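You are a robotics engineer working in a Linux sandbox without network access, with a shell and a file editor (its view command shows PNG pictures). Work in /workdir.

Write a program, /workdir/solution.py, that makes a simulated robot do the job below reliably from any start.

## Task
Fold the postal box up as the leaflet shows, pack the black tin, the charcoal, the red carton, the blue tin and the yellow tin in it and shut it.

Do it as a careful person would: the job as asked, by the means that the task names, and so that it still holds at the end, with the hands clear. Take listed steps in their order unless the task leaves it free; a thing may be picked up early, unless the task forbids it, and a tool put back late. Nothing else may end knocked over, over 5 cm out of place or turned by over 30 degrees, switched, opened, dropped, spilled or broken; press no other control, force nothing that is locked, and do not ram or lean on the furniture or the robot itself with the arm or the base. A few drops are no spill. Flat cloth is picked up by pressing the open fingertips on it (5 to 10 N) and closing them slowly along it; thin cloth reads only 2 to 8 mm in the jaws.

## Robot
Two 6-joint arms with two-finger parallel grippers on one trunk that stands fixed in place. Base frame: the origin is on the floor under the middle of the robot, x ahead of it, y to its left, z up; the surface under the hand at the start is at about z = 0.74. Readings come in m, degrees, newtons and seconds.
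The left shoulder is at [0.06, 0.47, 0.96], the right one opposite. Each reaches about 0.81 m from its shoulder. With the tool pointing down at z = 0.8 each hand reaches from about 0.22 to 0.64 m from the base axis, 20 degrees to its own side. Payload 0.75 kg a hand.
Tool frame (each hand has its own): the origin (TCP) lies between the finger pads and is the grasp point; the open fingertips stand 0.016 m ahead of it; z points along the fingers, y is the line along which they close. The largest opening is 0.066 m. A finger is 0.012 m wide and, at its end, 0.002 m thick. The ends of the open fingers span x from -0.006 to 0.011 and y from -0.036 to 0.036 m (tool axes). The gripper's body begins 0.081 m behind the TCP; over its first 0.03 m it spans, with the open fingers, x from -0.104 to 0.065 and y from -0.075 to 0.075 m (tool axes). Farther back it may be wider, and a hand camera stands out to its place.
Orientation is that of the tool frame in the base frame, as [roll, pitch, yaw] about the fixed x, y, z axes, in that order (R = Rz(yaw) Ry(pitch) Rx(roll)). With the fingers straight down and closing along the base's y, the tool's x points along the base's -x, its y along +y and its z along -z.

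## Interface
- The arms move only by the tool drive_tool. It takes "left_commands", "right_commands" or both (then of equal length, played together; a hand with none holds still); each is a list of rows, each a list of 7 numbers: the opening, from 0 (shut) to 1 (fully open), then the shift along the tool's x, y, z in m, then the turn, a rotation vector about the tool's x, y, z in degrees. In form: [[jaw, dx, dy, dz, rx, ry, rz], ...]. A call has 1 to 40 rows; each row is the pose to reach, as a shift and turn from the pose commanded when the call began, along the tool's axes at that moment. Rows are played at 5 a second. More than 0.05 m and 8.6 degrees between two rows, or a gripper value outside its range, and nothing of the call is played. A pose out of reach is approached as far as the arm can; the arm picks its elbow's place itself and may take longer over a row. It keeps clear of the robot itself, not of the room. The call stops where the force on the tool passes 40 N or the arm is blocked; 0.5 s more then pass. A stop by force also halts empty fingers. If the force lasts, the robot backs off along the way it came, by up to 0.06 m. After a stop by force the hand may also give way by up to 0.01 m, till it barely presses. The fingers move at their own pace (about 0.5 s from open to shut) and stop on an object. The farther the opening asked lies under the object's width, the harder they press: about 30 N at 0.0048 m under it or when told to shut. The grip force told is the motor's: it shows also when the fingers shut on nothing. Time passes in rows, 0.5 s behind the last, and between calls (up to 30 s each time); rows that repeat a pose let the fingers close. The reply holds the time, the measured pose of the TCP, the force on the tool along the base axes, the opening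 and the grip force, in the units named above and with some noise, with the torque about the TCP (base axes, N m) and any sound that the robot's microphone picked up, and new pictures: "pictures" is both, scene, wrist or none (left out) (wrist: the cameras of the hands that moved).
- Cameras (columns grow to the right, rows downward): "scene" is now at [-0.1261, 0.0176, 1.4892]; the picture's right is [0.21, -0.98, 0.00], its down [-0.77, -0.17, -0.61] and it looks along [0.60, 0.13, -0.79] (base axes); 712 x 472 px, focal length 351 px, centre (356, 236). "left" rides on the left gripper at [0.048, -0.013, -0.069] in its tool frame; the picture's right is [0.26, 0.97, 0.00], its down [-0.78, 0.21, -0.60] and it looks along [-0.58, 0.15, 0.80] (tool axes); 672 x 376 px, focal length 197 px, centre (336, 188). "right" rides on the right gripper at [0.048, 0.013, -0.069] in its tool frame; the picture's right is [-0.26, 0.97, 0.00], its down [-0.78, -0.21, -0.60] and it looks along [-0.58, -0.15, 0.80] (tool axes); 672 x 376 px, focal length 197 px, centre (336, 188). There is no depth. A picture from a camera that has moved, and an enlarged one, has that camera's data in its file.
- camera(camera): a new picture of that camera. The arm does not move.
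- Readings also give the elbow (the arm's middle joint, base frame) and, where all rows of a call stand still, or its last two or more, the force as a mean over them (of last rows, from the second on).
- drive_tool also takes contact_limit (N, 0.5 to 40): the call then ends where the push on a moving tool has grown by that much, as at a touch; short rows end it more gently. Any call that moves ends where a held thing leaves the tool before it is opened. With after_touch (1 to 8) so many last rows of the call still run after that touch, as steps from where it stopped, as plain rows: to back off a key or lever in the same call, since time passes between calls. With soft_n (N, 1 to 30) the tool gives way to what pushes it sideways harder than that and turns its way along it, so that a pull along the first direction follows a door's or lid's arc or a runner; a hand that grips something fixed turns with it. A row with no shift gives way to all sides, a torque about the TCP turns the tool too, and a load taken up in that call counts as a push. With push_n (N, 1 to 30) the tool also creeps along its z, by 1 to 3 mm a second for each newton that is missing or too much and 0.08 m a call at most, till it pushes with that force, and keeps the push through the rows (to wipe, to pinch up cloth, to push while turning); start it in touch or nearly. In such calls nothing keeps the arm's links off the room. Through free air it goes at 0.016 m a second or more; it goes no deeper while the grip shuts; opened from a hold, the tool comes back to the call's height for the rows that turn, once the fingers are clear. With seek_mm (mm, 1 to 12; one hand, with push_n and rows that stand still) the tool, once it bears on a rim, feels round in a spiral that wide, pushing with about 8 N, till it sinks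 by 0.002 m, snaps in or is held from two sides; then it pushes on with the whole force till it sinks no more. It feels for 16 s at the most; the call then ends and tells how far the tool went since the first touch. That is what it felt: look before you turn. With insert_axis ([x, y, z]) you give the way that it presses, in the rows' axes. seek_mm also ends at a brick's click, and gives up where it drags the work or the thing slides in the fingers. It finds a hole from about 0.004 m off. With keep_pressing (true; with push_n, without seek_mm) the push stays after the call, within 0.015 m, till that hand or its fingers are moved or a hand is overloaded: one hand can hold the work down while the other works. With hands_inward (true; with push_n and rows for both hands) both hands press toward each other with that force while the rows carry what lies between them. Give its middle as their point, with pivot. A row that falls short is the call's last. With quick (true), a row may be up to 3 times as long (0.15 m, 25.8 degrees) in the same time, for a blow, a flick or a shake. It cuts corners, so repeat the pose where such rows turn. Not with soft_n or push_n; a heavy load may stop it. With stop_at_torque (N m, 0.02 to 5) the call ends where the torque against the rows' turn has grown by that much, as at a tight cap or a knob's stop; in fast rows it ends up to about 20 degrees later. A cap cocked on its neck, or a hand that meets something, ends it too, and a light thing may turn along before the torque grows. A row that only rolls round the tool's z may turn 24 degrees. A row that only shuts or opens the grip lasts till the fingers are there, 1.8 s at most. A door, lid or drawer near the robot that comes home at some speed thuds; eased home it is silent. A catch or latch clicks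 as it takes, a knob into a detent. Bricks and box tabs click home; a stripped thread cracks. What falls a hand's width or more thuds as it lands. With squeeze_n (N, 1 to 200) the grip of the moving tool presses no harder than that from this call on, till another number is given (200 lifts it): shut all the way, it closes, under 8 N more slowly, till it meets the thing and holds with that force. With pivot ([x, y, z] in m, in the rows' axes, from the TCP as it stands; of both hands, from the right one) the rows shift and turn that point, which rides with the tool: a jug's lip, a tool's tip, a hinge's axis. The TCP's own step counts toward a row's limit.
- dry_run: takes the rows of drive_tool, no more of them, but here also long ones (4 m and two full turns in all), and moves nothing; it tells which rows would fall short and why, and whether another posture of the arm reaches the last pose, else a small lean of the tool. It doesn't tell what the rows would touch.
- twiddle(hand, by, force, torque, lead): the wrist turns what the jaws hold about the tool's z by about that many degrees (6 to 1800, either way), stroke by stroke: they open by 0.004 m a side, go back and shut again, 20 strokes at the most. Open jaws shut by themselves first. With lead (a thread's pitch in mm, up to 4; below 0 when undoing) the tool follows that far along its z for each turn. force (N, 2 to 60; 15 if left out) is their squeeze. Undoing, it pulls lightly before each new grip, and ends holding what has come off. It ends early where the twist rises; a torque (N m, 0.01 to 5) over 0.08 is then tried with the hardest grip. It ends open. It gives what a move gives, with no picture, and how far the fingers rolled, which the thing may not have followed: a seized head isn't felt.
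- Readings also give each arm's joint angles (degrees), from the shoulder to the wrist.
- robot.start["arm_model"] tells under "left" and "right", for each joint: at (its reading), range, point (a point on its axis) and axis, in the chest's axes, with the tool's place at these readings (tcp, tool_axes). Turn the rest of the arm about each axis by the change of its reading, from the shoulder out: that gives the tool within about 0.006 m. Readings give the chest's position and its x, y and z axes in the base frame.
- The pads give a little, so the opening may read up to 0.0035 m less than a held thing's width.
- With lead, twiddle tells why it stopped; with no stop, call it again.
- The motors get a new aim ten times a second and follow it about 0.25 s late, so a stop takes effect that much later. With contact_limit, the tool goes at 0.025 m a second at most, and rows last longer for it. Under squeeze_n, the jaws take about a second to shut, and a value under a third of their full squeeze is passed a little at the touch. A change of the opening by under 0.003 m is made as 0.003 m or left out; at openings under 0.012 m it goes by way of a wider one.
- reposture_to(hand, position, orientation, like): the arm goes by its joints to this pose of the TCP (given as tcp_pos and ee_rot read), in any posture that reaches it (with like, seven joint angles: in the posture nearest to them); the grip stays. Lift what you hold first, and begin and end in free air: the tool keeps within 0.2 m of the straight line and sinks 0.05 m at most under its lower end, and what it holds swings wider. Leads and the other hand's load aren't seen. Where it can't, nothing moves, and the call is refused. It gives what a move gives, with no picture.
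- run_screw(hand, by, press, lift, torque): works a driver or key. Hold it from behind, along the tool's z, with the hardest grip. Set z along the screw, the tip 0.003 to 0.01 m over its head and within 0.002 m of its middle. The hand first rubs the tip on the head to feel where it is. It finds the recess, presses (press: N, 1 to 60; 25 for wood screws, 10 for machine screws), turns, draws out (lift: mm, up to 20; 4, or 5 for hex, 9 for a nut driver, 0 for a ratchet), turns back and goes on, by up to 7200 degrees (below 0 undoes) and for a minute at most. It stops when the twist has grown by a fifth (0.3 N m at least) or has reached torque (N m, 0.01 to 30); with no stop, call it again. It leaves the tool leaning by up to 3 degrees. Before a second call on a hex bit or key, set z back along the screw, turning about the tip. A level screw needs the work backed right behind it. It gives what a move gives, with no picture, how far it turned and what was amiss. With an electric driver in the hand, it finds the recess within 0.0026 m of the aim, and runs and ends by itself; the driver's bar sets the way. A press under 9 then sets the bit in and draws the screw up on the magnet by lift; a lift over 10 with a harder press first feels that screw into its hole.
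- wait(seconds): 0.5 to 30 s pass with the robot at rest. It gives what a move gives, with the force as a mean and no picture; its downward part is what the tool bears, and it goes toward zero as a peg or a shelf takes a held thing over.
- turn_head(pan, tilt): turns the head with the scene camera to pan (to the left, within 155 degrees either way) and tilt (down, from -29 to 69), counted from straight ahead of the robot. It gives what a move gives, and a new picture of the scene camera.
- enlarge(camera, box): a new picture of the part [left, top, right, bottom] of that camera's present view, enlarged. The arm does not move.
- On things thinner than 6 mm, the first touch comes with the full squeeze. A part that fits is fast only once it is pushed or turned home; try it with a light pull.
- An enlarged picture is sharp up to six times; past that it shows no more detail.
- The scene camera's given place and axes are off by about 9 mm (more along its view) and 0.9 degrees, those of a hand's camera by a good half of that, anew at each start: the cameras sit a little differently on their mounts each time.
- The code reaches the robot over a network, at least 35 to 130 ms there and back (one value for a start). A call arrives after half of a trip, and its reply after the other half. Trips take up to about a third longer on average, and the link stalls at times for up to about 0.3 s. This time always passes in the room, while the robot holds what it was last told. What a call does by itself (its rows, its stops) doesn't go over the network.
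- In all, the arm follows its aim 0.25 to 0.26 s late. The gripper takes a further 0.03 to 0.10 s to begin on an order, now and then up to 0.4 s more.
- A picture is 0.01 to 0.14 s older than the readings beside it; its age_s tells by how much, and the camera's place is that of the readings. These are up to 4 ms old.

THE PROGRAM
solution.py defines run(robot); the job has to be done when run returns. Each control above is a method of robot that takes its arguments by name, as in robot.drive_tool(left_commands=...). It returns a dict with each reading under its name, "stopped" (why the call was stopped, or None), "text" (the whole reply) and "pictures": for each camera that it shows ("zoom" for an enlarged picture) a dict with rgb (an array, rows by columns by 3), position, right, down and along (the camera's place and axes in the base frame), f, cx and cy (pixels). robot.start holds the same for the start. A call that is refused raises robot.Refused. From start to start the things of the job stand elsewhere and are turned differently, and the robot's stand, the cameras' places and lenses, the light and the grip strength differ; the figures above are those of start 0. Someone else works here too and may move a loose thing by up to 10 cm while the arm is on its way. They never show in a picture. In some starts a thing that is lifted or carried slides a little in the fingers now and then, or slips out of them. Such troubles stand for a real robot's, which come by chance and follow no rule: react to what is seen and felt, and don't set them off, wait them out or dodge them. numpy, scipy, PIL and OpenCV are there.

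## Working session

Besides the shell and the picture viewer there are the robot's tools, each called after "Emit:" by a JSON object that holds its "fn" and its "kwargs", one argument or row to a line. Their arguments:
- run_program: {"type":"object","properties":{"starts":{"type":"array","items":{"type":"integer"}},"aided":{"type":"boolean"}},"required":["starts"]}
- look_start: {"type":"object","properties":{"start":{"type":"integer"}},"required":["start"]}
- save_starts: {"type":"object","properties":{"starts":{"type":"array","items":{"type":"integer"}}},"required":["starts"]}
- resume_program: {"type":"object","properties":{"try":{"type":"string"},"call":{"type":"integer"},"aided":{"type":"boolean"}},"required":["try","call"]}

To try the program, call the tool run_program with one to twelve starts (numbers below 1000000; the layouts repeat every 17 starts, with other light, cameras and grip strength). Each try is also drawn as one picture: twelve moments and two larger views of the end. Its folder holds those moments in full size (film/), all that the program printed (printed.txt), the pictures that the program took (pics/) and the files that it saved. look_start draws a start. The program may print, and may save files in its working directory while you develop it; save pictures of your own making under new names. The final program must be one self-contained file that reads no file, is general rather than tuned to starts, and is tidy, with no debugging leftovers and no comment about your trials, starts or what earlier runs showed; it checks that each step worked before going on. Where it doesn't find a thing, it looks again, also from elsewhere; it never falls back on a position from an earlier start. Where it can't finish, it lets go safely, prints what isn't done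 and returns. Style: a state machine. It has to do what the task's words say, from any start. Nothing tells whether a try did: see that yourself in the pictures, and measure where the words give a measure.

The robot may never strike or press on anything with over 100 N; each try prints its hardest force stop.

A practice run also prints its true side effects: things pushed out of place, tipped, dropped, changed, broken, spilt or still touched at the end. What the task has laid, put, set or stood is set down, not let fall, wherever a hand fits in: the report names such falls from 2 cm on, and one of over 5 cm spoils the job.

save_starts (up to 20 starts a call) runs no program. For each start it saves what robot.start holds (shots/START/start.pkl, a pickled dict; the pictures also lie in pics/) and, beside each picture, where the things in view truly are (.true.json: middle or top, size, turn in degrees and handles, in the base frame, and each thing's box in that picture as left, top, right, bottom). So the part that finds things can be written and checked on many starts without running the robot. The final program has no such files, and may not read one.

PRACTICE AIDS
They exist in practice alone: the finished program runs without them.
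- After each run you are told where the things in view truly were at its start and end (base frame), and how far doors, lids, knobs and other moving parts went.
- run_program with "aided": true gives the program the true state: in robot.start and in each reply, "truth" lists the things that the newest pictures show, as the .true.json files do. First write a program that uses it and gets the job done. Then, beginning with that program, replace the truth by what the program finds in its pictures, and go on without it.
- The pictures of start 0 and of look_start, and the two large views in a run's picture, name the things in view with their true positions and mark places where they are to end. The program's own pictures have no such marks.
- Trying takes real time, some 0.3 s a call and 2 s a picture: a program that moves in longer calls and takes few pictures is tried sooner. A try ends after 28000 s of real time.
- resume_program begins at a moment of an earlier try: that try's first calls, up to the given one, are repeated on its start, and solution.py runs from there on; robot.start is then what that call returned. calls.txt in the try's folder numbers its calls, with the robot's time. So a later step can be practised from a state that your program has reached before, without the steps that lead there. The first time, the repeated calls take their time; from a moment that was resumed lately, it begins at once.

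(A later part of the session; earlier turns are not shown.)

```bash
cd /workdir && cat src/c_model.py src/d_see.py
```

```text
# ------------------------------------------------------- the box as a model
# The blank's frame: origin under the middle of its floor, x toward the near side, y toward the lid.

CARD = 0.003
HALF_X, HALF_Y, WALL = 0.0965, 0.0815, 0.0467
EAR_Y, LID_X, LID_Y, FLAP_Y, TOP_Y, INNER_Y = 0.078, 0.092, 0.1294, 0.281, -0.1296, -0.1362
TABS = 0.032, 0.073
NEAR, FAR, FRONT, BACK = 1, -1, -1, 1


class Panel:
    """A convex piece of the blank. Its outline begins and ends on the crease that it hangs on."""

    def __init__(self, parent, outline):
        self.parent = parent
        self.outline = np.column_stack([outline, np.zeros(len(outline))])
        middle = self.outline.mean(axis=0)
        self.sides = list(zip(self.outline, np.roll(self.outline, -1, axis=0)))
        normals = [unit(np.cross(b - a, Z)) for a, b in self.sides]
        self.normals = np.array([n * np.sign(n @ (a - middle)) for n, a in zip(normals, self.outline)])
        self.pivot, self.axis = self.outline[0], np.cross(Z, self.normals[-1])

    def beyond(self, points):
        """How far each point lies outside the outline; below 0 inside."""
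        return (points @ self.normals.T - (self.outline * self.normals).sum(axis=1)).max(axis=1)


def make_panels():
    def both(*half):
        return [*half, *[(-x, y) for x, y in reversed(half)]]

    panels = {
        'floor': Panel(None, both((HALF_X, -HALF_Y), (HALF_X, HALF_Y))),
        'front': Panel('floor', both((0.0962, -HALF_Y), (0.0962, TOP_Y))),
        'top': Panel('front', both((0.0925, TOP_Y), (0.0925, INNER_Y))),
        'inner': Panel('top', both((0.0923, INNER_Y), (0.0898, -0.1803))),
        'back': Panel('floor', both((0.0955, HALF_Y), (0.0955, LID_Y))),
        'lid': Panel('back', both((LID_X, LID_Y), (LID_X, FLAP_Y))),
        'flap': Panel('lid', both((0.0868, FLAP_Y), (0.0753, 0.3208))),
    }
    for s in (NEAR, FAR):
        def half(*points):
            return [(s * x, y) for x, y in points]
        rim = HALF_X + WALL
        panels['side', s] = Panel('floor', half((HALF_X, -EAR_Y), (rim, -EAR_Y), (rim, EAR_Y), (HALF_X, EAR_Y)))
        for t, end in ((FRONT, 0.1366), (BACK, 0.1326)):
            panels['ear', s, t] = Panel(('side', s), half(
                (0.0988, t * EAR_Y), (0.0988, t * end), (0.1312, t * end), (0.1413, t * (end - 0.0196)),
                (0.1413, t * EAR_Y)))
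        panels['wing', s] = Panel('lid', half(
            (LID_X, 0.135), (0.0995, 0.1365), (0.1065, 0.1415), (0.1149, 0.150), (0.123, 0.1625), (0.1312, 0.1785),
            (0.1312, 0.2592), (LID_X, 0.2744)))
    return panels


PANELS = make_panels()


def make_rims(spacing=0.005):
    """Points along each panel's outline: place, outward normal, and the crease it lies on, if any."""
    rims = {}
    for name, panel in PANELS.items():
        rim = []
        for k, ((a, b), normal) in enumerate(zip(panel.sides, panel.normals)):
            crease = name if k == len(panel.sides) - 1 and panel.parent else None
            for other, child in PANELS.items():
                if child.parent == name and child.normals[-1] @ normal < -0.999:
                    crease = other
            n = max(1, round(np.linalg.norm(b - a) / spacing))
            rim += [(a + (b - a) * (i + 0.5) / n, normal, crease) for i in range(n)]
        rims[name] = [r for r in rim if not (name == 'inner' and TABS[0] < abs(r[0][0]) < TABS[1] and r[2] is None)]
    for s in (NEAR, FAR):
        for x in s * np.arange(TABS[0] + 0.006, TABS[1] - 0.005, spacing):
            rims['floor'] += [(np.array([x, -0.0766, 0]), Y, None), (np.array([x, -0.0722, 0]), -Y, None)]
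    return {name: (np.array([r[0] for r in rim]), np.array([r[1] for r in rim]), [r[2] for r in rim])
            for name, rim in rims.items()}


RIMS = make_rims()


class Thing:
    """Something on the table, described by named values: its place, its turn and, for the box, its creases."""

    def __init__(self, values):
        self.values = v = {'z': TABLE, 'roll': 0.0, **values}
        self.centre = np.array([v['x'], v['y'], v['z']])
        self.R = turn(Z, v['yaw']) @ turn(X, v['roll'])
        self.x, self.y = self.R[:, 0], self.R[:, 1]

    def __getitem__(self, name):
        return self.values[name]

    def __call__(self, x, y, z=0.0):
        return self.centre + self.R @ (x, y, z)

    def but(self, values):
        return type(self)({**self.values, **values})

    def local(self, points):
        return (points - self.centre) @ self.R

    def frame(self, name):
        return self.R, self.centre

    def place(self, name, points):
        R, p = self.frame(name)
        return points @ R.T + p


class Box(Thing):
    """Where the blank lies and how far each of its creases is folded."""

    def __init__(self, values):
        super().__init__({**dict.fromkeys(PANELS, 0.0), **values})
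        self.frames = {}

    def frame(self, name):
        """Turn and shift that take a panel's middle plane from the flat blank to the room."""
        if name not in self.frames:
            panel = PANELS[name]
            if panel.parent is None:
                self.frames[name] = self.R, self(0, 0, CARD / 2)
            else:
                R, p = self.frame(panel.parent)
                fold = turn(panel.axis, self[name])
                self.frames[name] = R @ fold, p + R @ (panel.pivot - fold @ panel.pivot)
        return self.frames[name]

    def on(self, name, x, y, z=0.0):
        """Where a point of the flat blank is now."""
        R, p = self.frame(name)
        return p + R @ (x, y, z)

    def holds(self, good):
        x, y, _ = self.local(good.centre)
        return abs(x) < HALF_X and abs(y) < HALF_Y

    def pieces(self):
        return [self.place(name, panel.outline) for name, panel in PANELS.items()]

    def distance(self, points, names=PANELS):
        """Roughly how far each point is from the nearest of these panels."""
        gaps = []
        for name in names:
            panel, (R, p) = PANELS[name], self.frame(name)
            local = (points - p) @ R
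            gaps.append(np.hypot(np.maximum(panel.beyond(local), 0), local[:, 2]))
        return np.min(gaps, axis=0) - CARD / 2

    def hides(self, points, eye, skip):
        """Which of the points lie behind a panel as seen from the eye."""
        hidden = np.zeros(len(points), bool)
        for name, panel in PANELS.items():
            if name != skip:
                R, p = self.frame(name)
                local, e = (points - p) @ R, (eye - p) @ R
                through = (local[:, 2] * e[2] < 0) & (np.abs(local[:, 2]) > 0.001)
                if through.any():
                    q = local[through]
                    hidden[through] |= panel.beyond(q + (e - q) * (q[:, 2] / (q[:, 2] - e[2]))[:, None]) < 0.002
        return hidden

    def edges(self, eye):
        """The points on the panels' outlines that are in view, on the face turned to the eye."""
        found = {}
        for name, (points, normals, creases) in RIMS.items():
            R, p = self.frame(name)
            points = points + Z * CARD / 2 * np.sign((eye - p) @ R[:, 2])
            keep = np.array([c is None or abs(self[c]) > 40 for c in creases])
            keep &= ~self.hides(self.place(name, points), eye, name)
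            if keep.any():
                found[name] = points[keep], normals[keep]
        return found


# Size across, along and up; place in the box; and the test that its colour passes.
Kind = namedtuple('Kind', 'size slot colour')
GOODS = {
    'black tin': Kind((0.046, 0.072, 0.020), (0.001, 0.030), lambda r, g, b: (r < 66) & (g < 1.08 * r) & (r < 1.55 * g)),
    'charcoal': Kind((0.030, 0.085, 0.020), (-0.055, 0.025), lambda r, g, b: (g > 1.12 * r) & (g > 1.1 * b)),
    'red carton': Kind((0.026, 0.078, 0.018), (0.055, 0.028), lambda r, g, b: (r > 1.75 * g) & (r > 40)),
    'blue tin': Kind((0.04, 0.04, 0.021), (-0.008, -0.039), lambda r, g, b: (b > 1.2 * r) & (b > 1.2 * g)),
    'yellow tin': Kind((0.04, 0.04, 0.021), (0.047, -0.039),
                       lambda r, g, b: (1.93 * g > b + r + 12) & (r > g) & (g > 1.42 * b)),
}
BOARD = 0.748


class Good(Thing):
    """One of the things to be packed; its y axis runs along it."""

    def __init__(self, values):
        super().__init__(values)
        self.name = values['name']
        self.kind = GOODS[self.name]
        self.width, self.length, self.height = self.kind.size
        self.round = self.width == self.length

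    def rim(self):
        """Points round its foot, and the outward normals there."""
        if self.round:
            normals = np.array([turn(Z, a) @ X for a in range(0, 360, 10)])
            return normals * self.width / 2, normals
        half = np.array([self.width, self.length, 0]) / 2
        rim = [((n + t * np.cross(Z, n)) * half, n) for n in (X, Y, -X, -Y) for t in np.linspace(-0.85, 0.85, 10)]
        return np.array(rim).transpose(1, 0, 2)

    def pieces(self):
        foot = self.rim()[0] if self.round else np.array([(x * self.width / 2, y * self.length / 2, 0)
                                                          for x in (-1, 1) for y in (-1, 1)])
        return [self.place(self.name, np.vstack([foot, foot + self.height * Z]))]

    def edges(self, eye):
        """The outline against what lies round it. A round tin's wall mirrors the ground, so its lid has to do."""
        points, normals = self.rim()
        facing = normals @ unit(self.local(eye) * (1, 1, 0))
        if self.round:
            return {self.name: (points[facing < 0.3] + self.height * Z, normals[facing < 0.3])}
        return {self.name: (points + np.outer(facing < 0, self.height * Z), normals)}

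    def distance(self, points):
        x, y, z = self.local(points).T
        beside = (np.hypot(x, y) - self.width / 2 if self.round else
                  np.maximum(np.abs(x) - self.width / 2, np.abs(y) - self.length / 2))
        return np.maximum(beside, z - self.height)

# ------------------------------------------------------------------- seeing

GREY, BRIGHT = 128, 165
CARD_ON_TABLE = np.array([1.48, 1.27, 0.98])


class View:
    """A picture with its camera. R holds the picture's right, its down and the way it looks.

    Colours are scaled so that the table, given as `grey`, comes out a neutral GREY.
    `mask` marks the stuff that is looked for, card at first; `clear` marks what is not the robot.
    """

    def __init__(self, picture, grey=GREY, eye=None, R=None):
        self.eye = np.array(picture['position'], float) if eye is None else eye
        self.R = camera_axes(picture) if R is None else R
        self.f, self.middle = picture['f'], np.array([picture['cx'], picture['cy']]) - 0.5
        self.rgb = (np.asarray(picture['rgb']) * (GREY / np.asarray(grey))).astype(np.float32)
        self.smooth = cv2.GaussianBlur(self.rgb, (0, 0), 0.7)
        r, g, b = cv2.split(self.smooth + 6)
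        warm = (r > 1.2 * b) & (r > 1.03 * g) & (r < 1.45 * g) & (g > 1.08 * b)
        dark = (r < 0.3 * BRIGHT).astype(np.uint8)
        robot = cv2.dilate(cv2.morphologyEx(dark, cv2.MORPH_OPEN, np.ones((7, 7), np.uint8)), np.ones((5, 5), np.uint8))
        self.mask = (warm & (robot == 0)).astype(np.float32)
        self.clear = self.free = 1 - robot.astype(np.float32)

    def looking_for(self, colour):
        view = copy.copy(self)
        mask = cv2.morphologyEx(colour(*cv2.split(self.smooth + 6)).astype(np.uint8), cv2.MORPH_CLOSE, np.ones((3, 3)))
        for contour in cv2.findContours(mask, cv2.RETR_EXTERNAL, cv2.CHAIN_APPROX_SIMPLE)[0]:
            if cv2.minEnclosingCircle(contour)[1] < 0.06 * self.f:
                cv2.fillConvexPoly(mask, cv2.convexHull(contour), 1)
        view.mask = mask.astype(np.float32)
        view.clear, view.free = 1 - view.mask, np.ones_like(view.mask)
        return view

    def seen_from(self, eye, R):
        view = copy.copy(self)
        view.eye, view.R = eye, R
        return view

    def project(self, points):
        d = (points - self.eye) @ self.R
        return self.middle + self.f * d[..., :2] / np.maximum(d[..., 2:], 0.01)

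    def on_level(self, pixels, z):
        """Where the rays through these pixels meet a level plane."""
        d = (np.asarray(pixels, float) - self.middle) / self.f
        d = np.concatenate([d, np.ones_like(d[..., :1])], axis=-1) @ self.R.T
        return self.eye + d * (z - self.eye[2]) / d[..., 2:]

    def sample(self, image, pixels):
        u, v = np.moveaxis(pixels.astype(np.float32), -1, 0)
        return cv2.remap(image, u, v, cv2.INTER_LINEAR)

    def edge_profiles(self, box, edges, reach):
        """For each outline point: its pixel, the normal there, and how much the colour steps along that normal."""
        points = np.vstack([box.place(name, p) for name, (p, n) in edges.items()])
        normals = np.vstack([n @ box.frame(name)[0].T for name, (p, n) in edges.items()])
        tangents = np.vstack([np.cross(n, Z) @ box.frame(name)[0].T for name, (p, n) in edges.items()])
        uv = self.project(points)
        along = self.project(points + 0.0012 * tangents) - uv
        across = along[:, ::-1] * (1, -1) / (np.linalg.norm(along, axis=1, keepdims=True) + 1e-9)
        across *= np.sign(((self.project(points + 0.001 * normals) - uv) * across).sum(axis=1, keepdims=True) + 1e-9)
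        line = uv[:, None] + across[:, None] * np.arange(-reach - 3, reach + 4)[:, None]
        colour = sum(self.sample(self.smooth, line + k * along[:, None]) for k in (-1, 0, 1)) / 3
        change = colour[:, 4:-2] - colour[:, 2:-4]
        step = np.hypot(0.6 * change[..., 1], 1.2 * (change[..., 0] - 1.2 * change[..., 2])) / BRIGHT
        inside = self.sample(self.mask, line)[:, :-6] * self.sample(self.clear, line)[:, 6:]
        in_picture = ((line > 1) & (line < np.array(self.rgb.shape[1::-1]) - 2)).all(axis=2)
        return uv, across, step * inside * in_picture[:, :-6] * in_picture[:, 6:]

    def match(self, box, edges, reach):
        """The nearest strong edge to each outline point: its pixel, its normal and how far to trust it."""
        uv, across, step = self.edge_profiles(box, edges, reach + 1)
        offsets = np.arange(-reach - 1, reach + 2)
        peak = (step >= np.roll(step, 1, axis=1)) & (step >= np.roll(step, -1, axis=1))
        k = (np.sqrt(step) * peak * np.exp(-(offsets / (1.3 * reach)) ** 2))[:, 1:-1].argmax(axis=1) + 1
        a, b, c = (step[np.arange(len(k)), k + i] for i in (-1, 0, 1))
        found = offsets[k] + np.clip((c - a) / (2 * (2 * b - a - c) + 1e-6), -0.5, 0.5)
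        return uv + across * found[:, None], across, np.clip((b - 0.04) / 0.08, 0, 1)

    def agreement(self, box):
        """The share of the outline that lies on an edge, of the part that the robot doesn't hide."""
        edges = box.edges(self.eye)
        if not edges:
            return 0.0
        uv, _, step = self.edge_profiles(box, edges, 1)
        return np.clip((step.max(axis=1) - 0.04) / 0.08, 0, 1).sum() / (self.sample(self.free, uv[None]).sum() + 5)

    def outline(self, box, edges):
        return self.project(np.vstack([box.place(name, p) for name, (p, n) in edges.items()]))


def align(scene_for, x, spread, reaches):
    """Fit parameters so that outlines fall on the pictures' edges.

    scene_for(x) gives the box and the views; spread is how far each parameter may stray.
    Returns the parameters and the share of the outline that lies on an edge.
    """
    x0, x, spread = np.array(x, float), np.array(x, float), np.array(spread, float)
    share = 0.0
    for reach in reaches:
        box, views = scene_for(x)
        edges = [box.edges(view.eye) for view in views]
        target, across, trust = (np.concatenate(m) for m in
                                 zip(*(view.match(box, e, reach) for view, e in zip(views, edges))))

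        def misses(x):
            box, views = scene_for(x)
            return ((np.vstack([view.outline(box, e) for view, e in zip(views, edges)]) - target) * across).sum(axis=1)

        r = misses(x)
        J = np.column_stack([(misses(x + 0.01 * spread * d) - r) / 0.01 for d in np.eye(len(x))])
        d = np.zeros(len(x))
        for scale in np.maximum(reach * np.array([0.6, 0.4, 0.25, 0.2, 0.15]), 0.6):
            w = trust / (1 + ((r + J @ d) / scale) ** 2) ** 2 / (3 * scale) ** 2
            d = np.linalg.solve(J.T @ (w[:, None] * J) + np.eye(len(x)), -J.T @ (w * r) - (x - x0) / spread)
        x = x + d * spread
        share = (trust * (np.abs(r + J @ d) < 1.2)).mean()
    return x, share


GRID = 0.004
GRID_X, GRID_Y = np.arange(0.10, 0.85, GRID), np.arange(-0.80, 0.50, GRID)


def plan_of(view, image, z=TABLE):
    """An image of the view as seen from straight above; rows run along x, columns along y."""
    x, y = np.meshgrid(GRID_X, GRID_Y, indexing='ij')
    return view.sample(image, view.project(np.stack([x, y, np.full_like(x, z)], axis=-1)))


def table_colour(picture):
    """The colour of the table in a wide picture: the least warm of what covers much of it."""
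    view = View(picture)
    colours = plan_of(view, view.smooth)[np.ix_((GRID_X > 0.3) & (GRID_X < 0.52), (GRID_Y > -0.5) & (GRID_Y < 0.3))]
    colours = colours[(colours.min(axis=2) > 55) & (colours.max(axis=2) < 245)]
    ranked = colours[np.argsort(colours[:, 0] / colours[:, 2])]
    return np.median(ranked[len(ranked) // 20:len(ranked) // 4], axis=0) if len(ranked) > 100 else GREY


def card_colour(pictures, box):
    """The colour of the flat blank in close pictures of it."""
    spots = np.array([[box(x, y) for x in np.linspace(-0.07, 0.07, 10) for y in np.linspace(-0.14, 0.26, 30)]])
    colours = np.vstack([view.sample(view.smooth, view.project(spots))[0] for view in map(View, pictures)])
    return np.median(colours[colours.min(axis=1) > 55], axis=0)


def shadow(thing, eye, corner, shape):
    """Mask of the table's cells that a thing hides from the eye, in a grid that begins at this corner."""
    mask = np.zeros(shape, np.uint8)
    for points in thing.pieces():
        rays = points - eye
        cells = ((eye + rays * (TABLE - eye[2]) / rays[:, 2:])[:, :2] - corner) / GRID
        cv2.fillConvexPoly(mask, cv2.convexHull(np.round(cells[:, ::-1] * 16).astype(np.int32)), 1, shift=4)
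    return mask


def find(view, thing, yaws, range_=9.0):
    """How well the best patch of a thing's colour and shape fits, and the thing there. Far patches count less."""
    half, margin = (90, 13) if isinstance(thing, Box) else (22, 7)
    plan, best = cv2.copyMakeBorder(plan_of(view, view.mask), *[half] * 4, cv2.BORDER_CONSTANT), (-1, thing)
    where = 1 / (1 + (np.hypot(GRID_X[:, None] - thing['x'], GRID_Y - thing['y']) / range_) ** 2)
    for yaw in yaws:
        shape = shadow(thing.but({'yaw': yaw}), view.eye, thing.centre[:2] - half * GRID, (2 * half + 1,) * 2)
        ring = cv2.dilate(shape, np.ones((margin, margin), np.uint8)) - shape
        pattern = (shape / shape.sum() - 0.8 * ring / ring.sum()).astype(np.float32)
        _, score, _, (j, i) = cv2.minMaxLoc(cv2.matchTemplate(plan, pattern, cv2.TM_CCORR) * where)
        if score > best[0]:
            best = score, thing.but({'x': GRID_X[i], 'y': GRID_Y[j], 'yaw': yaw})
    return best


class Table:
    """The table's near edge and a map of how high the things on it may stand, made while the blank is flat."""

    LOW, HIGH, LEAFLET_SLOPE, PLATE_HIDES = 0.012, 0.055, 5, 0.244

    def __init__(self, view, blank, goods):
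        plan = plan_of(view, view.smooth) + 4
        r, g, b = cv2.split(np.log(plan / GREY))
        borders = cv2.Canny(np.clip(110 * np.log(plan / BRIGHT) + 200, 0, 255).astype(np.uint8), 35, 60, L2gradient=True)
        plain = (-0.35 < r - b) & (r - b < 0.21) & (np.abs(r - g) < 0.13) & (g > -1) & (borders == 0)
        plain = cv2.morphologyEx(plain.astype(np.uint8), cv2.MORPH_OPEN, np.ones((3, 3), np.uint8))
        plain |= cv2.dilate(shadow(blank, view.eye, (GRID_X[0], GRID_Y[0]), plain.shape), np.ones((5, 5), np.uint8))
        plain[GRID_X < self.PLATE_HIDES] = 0
        _, parts, sizes, _ = cv2.connectedComponentsWithStats(plain, connectivity=4)
        wide = (sizes[:, cv2.CC_STAT_AREA] > 800) & (GRID_X[sizes[:, cv2.CC_STAT_TOP]] < 0.45)
        free = (wide[parts] & (parts > 0)).astype(np.uint8)
        ahead = free[:, (GRID_Y > -0.45) & (GRID_Y < 0.2) & free.any(axis=0)]
        self.edge = np.median(GRID_X[ahead.argmax(axis=0)]) - GRID
        free = cv2.morphologyEx(free, cv2.MORPH_CLOSE, np.ones((3, 3), np.uint8), iterations=2)
        free[GRID_X < self.edge + 0.015] = 1
        self.apart, depth = (GRID * cv2.distanceTransform(m, cv2.DIST_L2, 5) for m in (free, 1 - free))
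        self.height = np.full(free.shape, self.HIGH)
        for good in goods:
            self.height[np.hypot(GRID_X[:, None] - good['x'], GRID_Y - good['y']) < 0.125] = self.LOW
        behind = GRID_X > max(good['x'] for good in goods) + 0.055
        self.height[behind] = np.clip(self.LEAFLET_SLOPE * depth[behind], self.HIGH, 0.31)

    @staticmethod
    def cells(points):
        return tuple(np.clip(np.round((points[..., k] - axis[0]) / GRID).astype(int), 0, len(axis) - 1)
                     for k, axis in enumerate((GRID_X, GRID_Y)))

    def gap(self, points, picking=False):
        """How far each point is from what stands on the table; for picking, the goods' board is left out."""
        apart, height = self.apart[self.cells(points)], self.height[self.cells(points)]
        above = np.where(picking & (height == self.LOW), 1.0, points[:, 2] - TABLE - height)
        return np.where(apart > 0, np.maximum(apart - GRID / 2, above), above)


class Likeness:
    """Scores how well a box, drawn at half size, explains a view's outline and its sharp edges.

    Some folds look alike from the head, so those of the expected box have a head start.
    """

    def __init__(self, view, expected):
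        self.view, self.expected = view, expected
        self.card = cv2.resize(view.mask, None, fx=0.5, fy=0.5, interpolation=cv2.INTER_AREA)
        small = cv2.resize(view.smooth, None, fx=0.5, fy=0.5, interpolation=cv2.INTER_AREA)
        shade = np.clip(110 * np.log((small + 15) / BRIGHT) + 200, 0, 255).astype(np.uint8)
        self.edges = (cv2.Canny(shade, 55, 90, L2gradient=True) > 0) & (cv2.dilate(self.card, np.ones((3, 3))) > 0.5)
        rows, columns = np.indices(self.card.shape, np.float32)
        self.rays = np.dstack([(2 * np.dstack([columns, rows]) + 0.5 - view.middle) / view.f, np.ones_like(rows)])

    def draw(self, box):
        """Which panel each pixel shows, counted from 1."""
        view, size = self.view, np.array(self.card.shape[::-1])
        labels, nearest = np.zeros(self.card.shape, np.uint8), np.full(self.card.shape, 9.0)
        for label, (name, panel) in enumerate(PANELS.items(), 1):
            R, p = box.frame(name)
            corners = box.place(name, np.vstack([panel.outline + Z * CARD / 2, panel.outline - Z * CARD / 2]))
            uv, depths = (view.project(corners) - 0.5) / 2, (corners - view.eye) @ view.R[:, 2]
            low, high = (np.clip(v, 0, size).astype(int) for v in (uv.min(axis=0), uv.max(axis=0) + 2))
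            if (high > low).all():
                part = np.s_[low[1]:high[1], low[0]:high[0]]
                mask = np.zeros_like(labels[part])
                cv2.fillConvexPoly(mask, cv2.convexHull(np.round((uv - low) * 16).astype(np.int32)), 1, shift=4)
                depth = (p - view.eye) @ R[:, 2] / (self.rays[part] @ (view.R.T @ R[:, 2]) + 1e-9)
                depth = np.clip(depth, depths.min(), depths.max())
                shown = (mask > 0) & (depth < nearest[part])
                labels[part][shown], nearest[part][shown] = label, depth[shown]
        return labels

    def __call__(self, box):
        labels = self.draw(box)
        borders = cv2.morphologyEx(labels, cv2.MORPH_GRADIENT, np.ones((2, 2), np.uint8)) > 0
        near = cv2.morphologyEx(labels, cv2.MORPH_GRADIENT, np.ones((4, 4), np.uint8)) > 0
        surprise = min(50, 2 * sum(abs(box[name] - self.expected[name]) for name in PANELS))
        return (self.edges & near).sum() - 0.25 * borders.sum() - 0.15 * np.abs((labels > 0) - self.card).sum() - surprise


def best_angles(likeness, box, ranges):
    """The box with the creases named in ranges at the angles that look most like the view."""
    scores = {}
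    low, high = np.array(list(ranges.values()), float).T
    expected = np.clip([box[name] for name in ranges], low, high)

    def score(angles):
        key = tuple(np.round(angles, 1))
        if key not in scores:
            scores[key] = likeness(box.but(dict(zip(ranges, key))))
        return scores[key]

    def climb(angles):
        moves = [np.array(m) for m in itertools.product((0, -1, 1), repeat=len(angles)) if np.abs(m).sum() <= 2]
        for size in (8, 4, 4, 2, 2, 1):
            angles = max((np.clip(angles + size * m, low, high) for m in moves), key=score)
        return angles

    count = min(30, round(150 ** (1 / len(ranges))))
    grid = sorted(itertools.product(*np.linspace(low, high, count).T), key=lambda a: -score(np.array(a)))
    return box.but(dict(zip(ranges, max((climb(np.array(a)) for a in [expected, *grid[:3]]), key=score))))


def fit_box(views, box, spreads, reaches):
    """The box with the values named in spreads fitted to the views, and the share of its outline that fits."""
    def scene_for(x):
        return box.but(dict(zip(spreads, x))), views
    x, share = align(scene_for, [box[name] for name in spreads], list(spreads.values()), reaches)
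    return scene_for(x)[0], share


def fit_camera(view, box, reaches):
    """The view with its camera moved to where the box looks as it does in the picture."""
    def scene_for(x):
        return box, [view.seen_from(view.eye + x[:3], from_rotvec(x[3:]) @ view.R)]
    return scene_for(align(scene_for, np.zeros(6), [0.012] * 3 + [1] * 3, reaches)[0])[1][0]


def fit_arm(arm, shots, box, loose):
    """The arm's errors from pictures of the flat blank, as (joints, picture); loose lets the blank move too."""
    grey = card_colour([picture for _, picture in shots], box) / CARD_ON_TABLE
    views = [View(picture, grey) for _, picture in shots]
    n = len(arm.errors)

    def scene_for(x):
        return (box.but(dict(zip(('x', 'y', 'yaw'), x[n:]))),
                [view.seen_from(*arm.camera_pose(q, picture, x[:n])) for view, (q, picture) in zip(views, shots)])

    start = [*np.zeros(n), box['x'], box['y'], box['yaw']]
    spread = [*arm.ERROR_SPREAD, *np.array([0.02, 0.02, 1.0]) * (1 if loose else 1e-3)]
    x, _ = align(scene_for, start, spread, (45, 35, 28, 20, 14, 10, 7, 5, 3, 2, 2))
    box, views = scene_for(x)
    return x[:n], box, [view.agreement(box) for view in views]
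```

```bash
cd /workdir && cat src/e_sight.py src/z_run.py src/l_move.py
```

```text
class Sight:
    """The head's camera, set right by the flat blank, and the tracking of the box with it."""

    def __init__(self, rig):
        self.rig, self.pose, self.grey, self.whole = rig, (None, None), GREY, None

    def turn_to(self, pan, tilt):
        picture = self.rig.call('turn_head', pan=pan, tilt=tilt)['pictures']['scene']
        self.pose, self.grey = (None, None), table_colour(picture)
        self.whole = View(picture, self.grey)

    def wide(self):
        return View(self.rig.call('camera', camera='scene')['pictures']['scene'], self.grey, *self.pose)

    def close_up(self, points, margin):
        """An enlarged view that holds these points."""
        whole = self.whole if self.pose[0] is None else self.whole.seen_from(*self.pose)
        uv = whole.project(points)
        size = np.array(whole.rgb.shape[1::-1])
        half = size * min(0.5, ((np.ptp(uv, axis=0) / 2 + margin) / size).max())
        middle = np.clip((uv.min(axis=0) + uv.max(axis=0)) / 2, half, size - half)
        reply = self.rig.call('enlarge', camera='scene', box=[int(v) for v in (*(middle - half), *(middle + half))])
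        return View(reply['pictures']['zoom'], self.grey, *self.pose)

    def view_of(self, *boxes):
        return self.close_up(np.vstack([box.place(name, PANELS[name].outline) for box in boxes for name in PANELS]), 14)

    def read_box(self, likeness, box, loose):
        """Fit the box to a view; loose gives the range of each crease that may have turned."""
        view, lying = likeness.view, {'x': 0.02, 'y': 0.02, 'yaw': 5}
        box, _ = fit_box([view], box, lying, (20, 14, 9, 6, 4, 3))
        if loose:
            box = best_angles(likeness, box, loose)
        folded = [name for name in PANELS if name in loose or abs(box[name]) > 3]
        return fit_box([view], box, {**lying, **dict.fromkeys(folded, 2)}, (5, 4, 3, 2, 2))[0]

    def best_reading(self, guesses, loose):
        """The box as it best explains a close view, from several guesses; and the share of its outline that fits."""
        least = {name: low for name, (low, _) in loose.items()}
        likeness = Likeness(self.view_of(*guesses, guesses[0].but(least)), guesses[0])
        found = max((self.read_box(likeness, guess, loose) for guess in guesses), key=likeness)
        return likeness.view.agreement(found), found

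    def survey(self, guesses, loose):
        """Find the box again, starting from how it may be; the likeliest guess comes first."""
        fit, found = self.best_reading(guesses, loose)
        if fit < 0.55:
            wide = self.wide()
            moved = [find(wide, guess, guess['yaw'] + np.arange(-60, 61, 4))[1] for guess in guesses]
            fit, found = max((fit, found), self.best_reading(moved, loose), key=lambda reading: reading[0])
        if fit < 0.45:
            raise Setback('lost sight of the box')
        self.rig.box = found
        return found

    def read_good(self, view, good, span):
        """The good in a view, at most about `span` from where it is expected; None if it is not to be seen."""
        view = view.looking_for(good.kind.colour)
        for _ in range(3):
            _, found = find(view, good, [good['yaw']] if good.round else good['yaw'] + np.arange(-90, 90, 10), span)
            level = self.rig.level_under(found)
            found = found.but(dict(zip('xyz', view.eye + (found.centre - view.eye) * (level - view.eye[2])
                                       / (found['z'] - view.eye[2]))))
            found, _ = fit_box([view], found, {'x': 0.01, 'y': 0.01, 'yaw': 8}, (8, 5, 3, 2, 2))
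            if view.agreement(found) > 0.33:
                return found
            cv2.fillConvexPoly(view.mask, cv2.convexHull(view.project(found.pieces()[0]).astype(np.int32)), 0)
        return None

    def view_round(self, centre, span):
        return self.close_up(centre + span * np.array([X + Y, X - Y, -X + Y, -X - Y]), 0)

    def find_good(self, good):
        """Look for a good where it was, then farther and farther round."""
        for span in (0.12, 0.22, 0.4):
            found = self.read_good(self.view_round(good.centre, span), good, 1.5 * span)
            if found is not None:
                self.rig.goods[good.name] = found
                return found
        raise Setback(f'the {good.name} is not to be seen')

    def map_table(self):
        """Find the goods, the ones of a rare colour first, and all else that stands round the flat blank."""
        rig, wide = self.rig, self.wide()
        middle = next(iter(rig.goods.values()), None) or max(
            (find(wide.looking_for(GOODS[name].colour), Good({'name': name, 'x': 0.42, 'y': 0.12, 'yaw': 180}),
                  range(90, 270, 10), 0.6) for name in ('charcoal', 'red carton')), key=lambda pair: pair[0])[1]
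        view = self.view_round(middle.centre, 0.22)
        for name in GOODS:
            good = Good({'name': name, 'x': middle['x'], 'y': middle['y'], 'z': BOARD, 'yaw': 180})
            rig.goods[name] = self.read_good(view, good, 0.35) or self.find_good(good)
        rig.table = Table(wide, rig.box, rig.goods.values())

    def set_by(self, view, box):
        view = fit_camera(view, box, (30, 22, 16, 12, 8, 5, 3, 2, 2, 2))
        self.pose, self.rig.box = (view.eye, view.R), box

    def find_blank(self):
        flat = Box({'x': 0.4, 'y': -0.15, 'yaw': 0})
        for pan, tilt in ((-8, 55), (-25, 50), (10, 50)):
            self.turn_to(pan, tilt)
            score, box = find(self.whole, flat, range(0, 360, 4))
            if score > 0.45:
                view = self.view_of(box)
                box, _ = fit_box([view], box, {'x': 0.02, 'y': 0.02, 'yaw': 5}, (20, 14, 10, 8))
                self.set_by(view, box)
                return self.survey([box], {})
        raise Setback('found no flat box')

    def calibration_ways(self, arm, box, count):
        """Varied poses from which the hand's camera looks at the blank."""
        picture = self.rig.call('camera', camera=arm.hand)['pictures'][arm.hand]
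        gaze = arm.read()[1].T @ picture['along']
        dice, ways = np.random.default_rng(0), []
        span, aim = ((-0.15, 0.2), box(0, 0.03)) if arm.hand == 'right' else ((-0.36, 0.05), box(0, -0.08))
        for _ in range(20000):
            spot = box(*dice.uniform((-0.14, span[0], 0.06), (0.14, span[1], 0.13)))
            heading, side = (turn(Z, a) @ X for a in dice.uniform(0, 360, 2))
            way = tip_way(spot, turn(side, dice.uniform(0, 45)) @ tool_axes(heading), OPEN)
            ray = way.R @ gaze
            if (ray[2] < -0.6 and np.linalg.norm(spot - ray * (spot[2] + 0.06 - TABLE) / ray[2] - aim) < 0.14
                    and self.rig.room(way.p + HAND_POINTS @ way.R.T).min() > 0.03 and arm.strain([way], np.eye(3)) < -4):
                ways.append(way)
                if len(ways) == count:
                    break
        return sorted(ways, key=lambda way: arm.joints_for(way, None, np.eye(3))[5])

    def calibrate(self, arm, count):
        """Learn from the flat blank how far an arm is from its readings. The right arm also sets the head's camera."""
        box, shots, first = self.rig.box, [], arm is self.rig.right
        for way in self.calibration_ways(arm, box, count):
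            with suppress(Setback):
                arm.jump(way, flip=np.eye(3))
                self.rig.call('wait', seconds=0.5)
                picture = self.rig.call('camera', camera=arm.hand)['pictures'][arm.hand]
                shots.append((arm.joints, picture))
        arm.park()
        view = self.view_of(box)
        if len(shots) < 6 or np.linalg.norm(self.read_box(Likeness(view, box), box, {}).centre - box.centre) > 0.002:
            raise Setback('the box was moved while the arm was being measured')
        errors, box, agreements = fit_arm(arm, shots, box, first)
        print('agree', np.round(agreements, 2))  # dev
        if np.median(agreements) < 0.6:
            raise Setback(f'the {arm.hand} hand\'s pictures do not agree')
        arm.errors = errors
        if first:
            self.set_by(view, box)


# ------------------------------------------------------------------- the job

# A step of the leaflet: `plan` fits it to a place of the box, or fails; `act` carries the plan out. `place` is where
# it is best done, `outcomes` what it may leave behind, and `loose` the creases to be measured after it.
Step = namedtuple('Step', 'name plan act place outcomes loose')
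SWEPT = {'front': 51, 'top': 51, 'inner': 7}
TUCKED = {'front': 90, 'top': 90, 'inner': 90}
TRIES = 5


def side_step(box, s):
    """Each of a side's steps wants a place that will do for the ones after it, while there is a hold to move it by."""
    side, ear, name = ('side', s), ('ear', s, BACK), 'near side' if s == NEAR else 'far side'
    place = (0.445, -0.175, 184) if s == NEAR else (0.375, -0.185, 165)

    def wrench(rig, box):
        plan_side(s, rig, box.but({side: 28}))
        plan_side(s, rig, box.but({side: 55}))
        return plan_wrench(s, rig, box)

    def lift(rig, box):
        if box['side', -s] > 70:
            wrench(rig, box.but({ear: 28}))
        return plan_lift(s, rig, box)

    if box[side] > 42:
        return Step(f'fold the {name} up', partial(plan_side, s), fold_side, place, [{side: 84, ear: 2}],
                    {side: (30, 110), ear: (-5, 60)})
    if box[side] > 18:
        return Step(f'raise the {name}', partial(plan_side, s), fold_side, place, [{side: 55}],
                    {side: (18, 80), ear: (-5, 60)})
    if box[ear] > 15:
        return Step(f'bend the {name}', wrench, wrench_side, place, [{side: 29}], {side: (0, 40), ear: (0, 60)})
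    return Step(f'lift the back ear of the {name}', lift, lift_ear, place, [{ear: 28}], {ear: (0, 60)})


def ear_step(s, t):
    name = f'fold in the {"near" if s == NEAR else "far"} {"back" if t == BACK else "front"} ear'
    return Step(name, partial(plan_ear, s, t), fold_ear, (0.372, -0.195, 180), [{('ear', s, t): 84}],
                {('ear', s, t): (-5, 110)})


def wing_step(s):
    return Step(f'fold in the {"near" if s == NEAR else "far"} wing', partial(plan_wing, s), twist,
                (0.395, -0.125, 180) if s == NEAR else (0.38, -0.12, 162), [{('wing', s): 91}],
                {'back': (20, 90), ('wing', s): (0, 110)})


SWEEP_STEP = Step('fold the front wall up', plan_sweep, sweep_front, (0.39, -0.16, 180), [SWEPT],
                  {'front': (0, 75), 'top': (0, 75)})
TUCK_STEP = Step('fold the inner wall down', plan_tuck, tuck_front, (0.39, -0.105, 178),
                 [TUCKED, {'front': 55, 'top': 55, 'inner': 55}], {})
SEAT_STEP = Step('press the tabs home', plan_seat, seat_front, (0.39, -0.12, 180), [{}], {})
RAISE_STEP = Step('fold the back wall up', plan_raise, raise_lid, (0.395, -0.125, 180), [{'back': 44, 'lid': 10}],
                  {'back': (0, 90), 'lid': (0, 40)})
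FLAP_STEP = Step('fold the flap in', plan_flap, twist, (0.39, -0.12, 172), [{'flap': 65}],
                 {'back': (20, 90), 'flap': (0, 110)})
SHUT_STEP = Step('shut the lid', plan_shut, shut_lid, (0.385, -0.1, 182), [{'back': 89, 'lid': 91, 'flap': 87}],
                 {'back': (35, 92), 'lid': (0, 96)})
PACKING_PLACE = 0.37, -0.04, 186


class Job:
    """The state machine. Each state is a method that returns the next one; a Setback leads to `recover`."""

    def __init__(self, robot):
        self.rig = Rig(robot)
        self.sight = Sight(self.rig)
        self.tries, self.seatings = Counter(), 0
        self.step, self.guesses, self.loose = None, [], {}
        self.fallback = 'find_box'

    def run(self, state='find_box'):
        while state:
            try:
                state = getattr(self, state)()
            except Setback as setback:
                print(f'setback: {setback}')
                self.tries['setbacks'] += 1
                state = 'give_up' if state == 'recover' and self.tries['setbacks'] > 40 else 'recover'

    def attempt(self, what, most=TRIES):
        """Count a try; false once there have been too many."""
        self.tries[what] += 1
        return self.tries[what] <= most

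    def park(self):
        self.rig.right.park()
        self.rig.left.park()

    def next_fold(self):
        """The leaflet's first step that the box still lacks before it can be packed."""
        rig, box = self.rig, self.rig.box
        flat = [s for s in (NEAR, FAR) if box['side', s] < 70]
        if flat:
            begun = [s for s in flat if box['side', s] > 18 or box['ear', s, BACK] > 15]
            ready = [s for s in flat if self.plan_for(side_step(box, s))]
            return side_step(box, (begun or ready or flat)[0])
        if box['front'] < 30:
            for s, t in itertools.product((NEAR, FAR), (BACK, FRONT)):
                if box['ear', s, t] < 65:
                    return ear_step(s, t)
            return SWEEP_STEP
        if box['inner'] < 80:
            return TUCK_STEP
        if self.seatings == 0:
            return SEAT_STEP
        if box['back'] < 28:
            return RAISE_STEP
        for s in (NEAR, FAR):
            if box['wing', s] < 75:
                return wing_step(s)
        if box['flap'] < 45:
            return FLAP_STEP
        return SEAT_STEP if self.seatings == 1 else None

    def plan_for(self, step):
        with suppress(Setback):
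            return step.plan(self.rig, self.rig.box)

    def unpacked(self):
        return [name for name, good in self.rig.goods.items() if not in_place(self.rig.box, good)]

    def is_shut(self):
        return self.rig.box['back'] + self.rig.box['lid'] > 172

    # The states.

    def find_box(self):
        if not self.attempt('find the box'):
            return 'give_up'
        self.park()
        self.sight.find_blank()
        self.sight.map_table()
        return 'measure_arms'

    def measure_arms(self):
        self.sight.calibrate(self.rig.right, 14)
        self.sight.survey([self.rig.box], {})
        self.sight.calibrate(self.rig.left, 12)
        self.sight.survey([self.rig.box], {})
        self.sight.map_table()
        self.fallback, self.guesses = 'look', [self.rig.box]
        return 'decide'

    def look(self):
        if not self.attempt(('look', self.step and self.step.name), 4 * TRIES):
            return 'give_up'
        self.park()
        self.guesses, self.loose = [self.sight.survey(self.guesses, self.loose)], {}
        return 'decide'

    def decide(self):
        if self.is_shut():
            return None
        self.step = self.next_fold()
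        if self.step is None:
            return 'check_goods'
        return 'fold'

    def fold(self):
        step, box = self.step, self.rig.box
        plan = self.plan_for(step)
        if plan is None:
            return 'move_box'
        if not self.attempt(step.name):
            return 'give_up'
        self.guesses, self.loose = [box, *map(box.but, step.outcomes)], step.loose
        step.act(self.rig, *plan)
        self.guesses = self.guesses[1:] + self.guesses[:1]
        self.seatings += step is SEAT_STEP
        return 'look'

    def move_box(self):
        if not self.attempt(('move', self.step.name), 3):
            return 'give_up'
        goal, move, *how = choose_place(self.rig, self.step.place, self.step.plan)
        self.guesses = [goal, self.rig.box]
        move(self.rig, goal, *how)
        return 'look'

    def check_goods(self):
        """Find the goods afresh, and go on with the first that is not in its place."""
        for good in list(self.rig.goods.values()):
            self.sight.find_good(good)
        names = self.unpacked()
        if not names:
            self.step = SHUT_STEP
            return 'fold'

        def plan(rig, box):
            return [plan_good(name, rig, box) for name in names][0]

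        self.step = Step(f'pack the {names[0]}', plan, pack_good, PACKING_PLACE, [], {})
        return 'pack'

    def pack(self):
        plan = self.plan_for(self.step)
        if plan is None:
            return 'move_box'
        if not self.attempt(self.step.name, 2 * TRIES):
            return 'give_up'
        hover_over(self.rig, *plan)
        good = plan[0][0]
        seen = self.sight.read_good(self.sight.view_round(good.centre, 0.08), good, 0.1)
        if (seen is None or np.linalg.norm(seen.centre - good.centre) > 0.004) and self.attempt(('see', good.name), 1):
            raise Setback(f'the {good.name} is not where it was')
        pack_good(self.rig, *plan)
        self.rig.goods[good.name] = plan[1][0]
        return 'look'

    def recover(self):
        self.rig.back_out()
        return self.fallback

    def give_up(self):
        for arm in (self.rig.right, self.rig.left):
            with suppress(Setback):
                arm.park()
        print(f'not done: could not {self.step.name if self.step else "find the box and measure the arms"}, '
              'nor do what comes after it')


def run(robot):
    Job(robot).run()


# ------------------------------------------------------------ moving the box
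# Each fold is within the arms' reach only at some places, so the right hand slides the box there first.

PLACES = np.array(list(itertools.product(np.arange(0.33, 0.5, 0.0125), np.arange(-0.3, 0.0, 0.0125), range(150, 211, 6))))


def slide(box, goal):
    """The box at small steps on its way to another place."""
    change = {'x': goal['x'] - box['x'], 'y': goal['y'] - box['y'], 'yaw': wrap(goal['yaw'] - box['yaw'])}
    size = max(math.hypot(change['x'], change['y']) / 0.01, abs(change['yaw']) / 3, 1)
    return [box.but({name: box[name] + t * d for name, d in change.items()}) for t in steps(0, 1, 1 / size)]


def drag_way(box, y, force=0):
    return tip_way(box(0, y, CARD), tool_axes(box.y), 0, force=-force * Z)


def carry_by_side(rig, goal, *grasp):
    arm, box = rig.right, rig.box
    take_side(arm, box, *grasp, [hold_way(goal, *grasp)])
    arm.move(*[hold_way(b, *grasp) for b in slide(box, goal)])
    leave_side(arm)


def carry_by_ear(rig, goal, s, pitch):
    arm, box = rig.right, rig.box
    ways = [wrench_way(b, s, pitch, box['side', s]) for b in slide(box, goal)]
    take_ear(arm, box, s, pitch, ways[-1:])
    arm.move(*ways)
    leave_ear(arm)


def drag(rig, goal, y):
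    """Slide the blank, without turning it, under the tips of the shut fingers."""
    arm, box = rig.right, rig.box
    anchor(arm, [shifted(drag_way(box, y), h * Z) for h in (0.07, 0.009)] + [drag_way(box, y, 9)], None)
    arm.move(*[shifted(arm.way, b.centre - box.centre) for b in slide(box, goal)])
    lift_anchor(arm)


def plan_move(rig, box, goal):
    """The way to move the box, and its arguments: by a standing side, by a raised ear, or by the floor."""
    ends = box, goal
    for s, y, pitch in itertools.product((NEAR, FAR), (0.03, -0.03), (0, 15, 30)):
        if box['side', s] > 70 and rig.right.can([hold_way(b, s, y, pitch, rise=h) for b in ends for h in (0, 0.065)]):
            return carry_by_side, s, y, pitch
    for s, pitch in itertools.product((NEAR, FAR), WRENCH_PITCHES):
        if (box['side', s] < 42 and box['ear', s, BACK] > 15
                and rig.right.can([way for b in ends for way in wrench_ways(b, s, pitch)[:2]])):
            return carry_by_ear, s, pitch
    for y in (0.04, 0.0) if abs(wrap(goal['yaw'] - box['yaw'])) < 0.1 and box['front'] < 30 else ():
        if rig.right.can([shifted(drag_way(b, y, 9), h * Z) for b in ends for h in (0, 0.07)]):
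            return drag, y
    raise Setback('the box offers no hold')


def choose_place(rig, liked, plan):
    """The free place nearest to the liked one at which a plan can be made, and how to get the box there."""
    box = rig.box
    outline = box.local(np.vstack([box.place(name, rim[0][::2]) for name, rim in RIMS.items()]))

    def room(b):
        corners = b.place('floor', PANELS['floor'].outline)
        return min(rig.gap(b.place('floor', outline)), corners[:, 0].min() - rig.table.edge + 0.012)

    def works(b):
        with suppress(Setback):
            return plan(rig, b)

    turnable = any(box['side', s] > 70 or box['side', s] < 42 and box['ear', s, BACK] > 15 for s in (NEAR, FAR))
    places = PLACES if turnable else np.unique(PLACES * (1, 1, 0) + (0, 0, box['yaw'] % 360), axis=0)
    places = places[np.argsort(np.linalg.norm((places - liked) / (0.01, 0.015, 4), axis=1))]
    least, fallback, tried = min(0.004, room(box) - 0.002), None, 0
    for goal in (box.but(dict(zip(('x', 'y', 'yaw'), place))) for place in places):
        if room(goal) < 0.008:
            continue
        tried += 1
        if tried > (60 if fallback else 900):
            break
        if works(goal) and min(map(room, slide(box, goal))) >= least:
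            with suppress(Setback):
                move = goal, *plan_move(rig, box, goal)
                fallback = fallback or move
                if all(works(goal.but({'x': goal['x'] + dx, 'y': goal['y'] + dy}))
                       for dx, dy in ((0.005, -0.004), (-0.005, 0.004), (0.004, 0.005), (-0.004, -0.005))):
                    return move
    if fallback is None:
        raise Setback('there is no room for the next fold')
    return fallback
```

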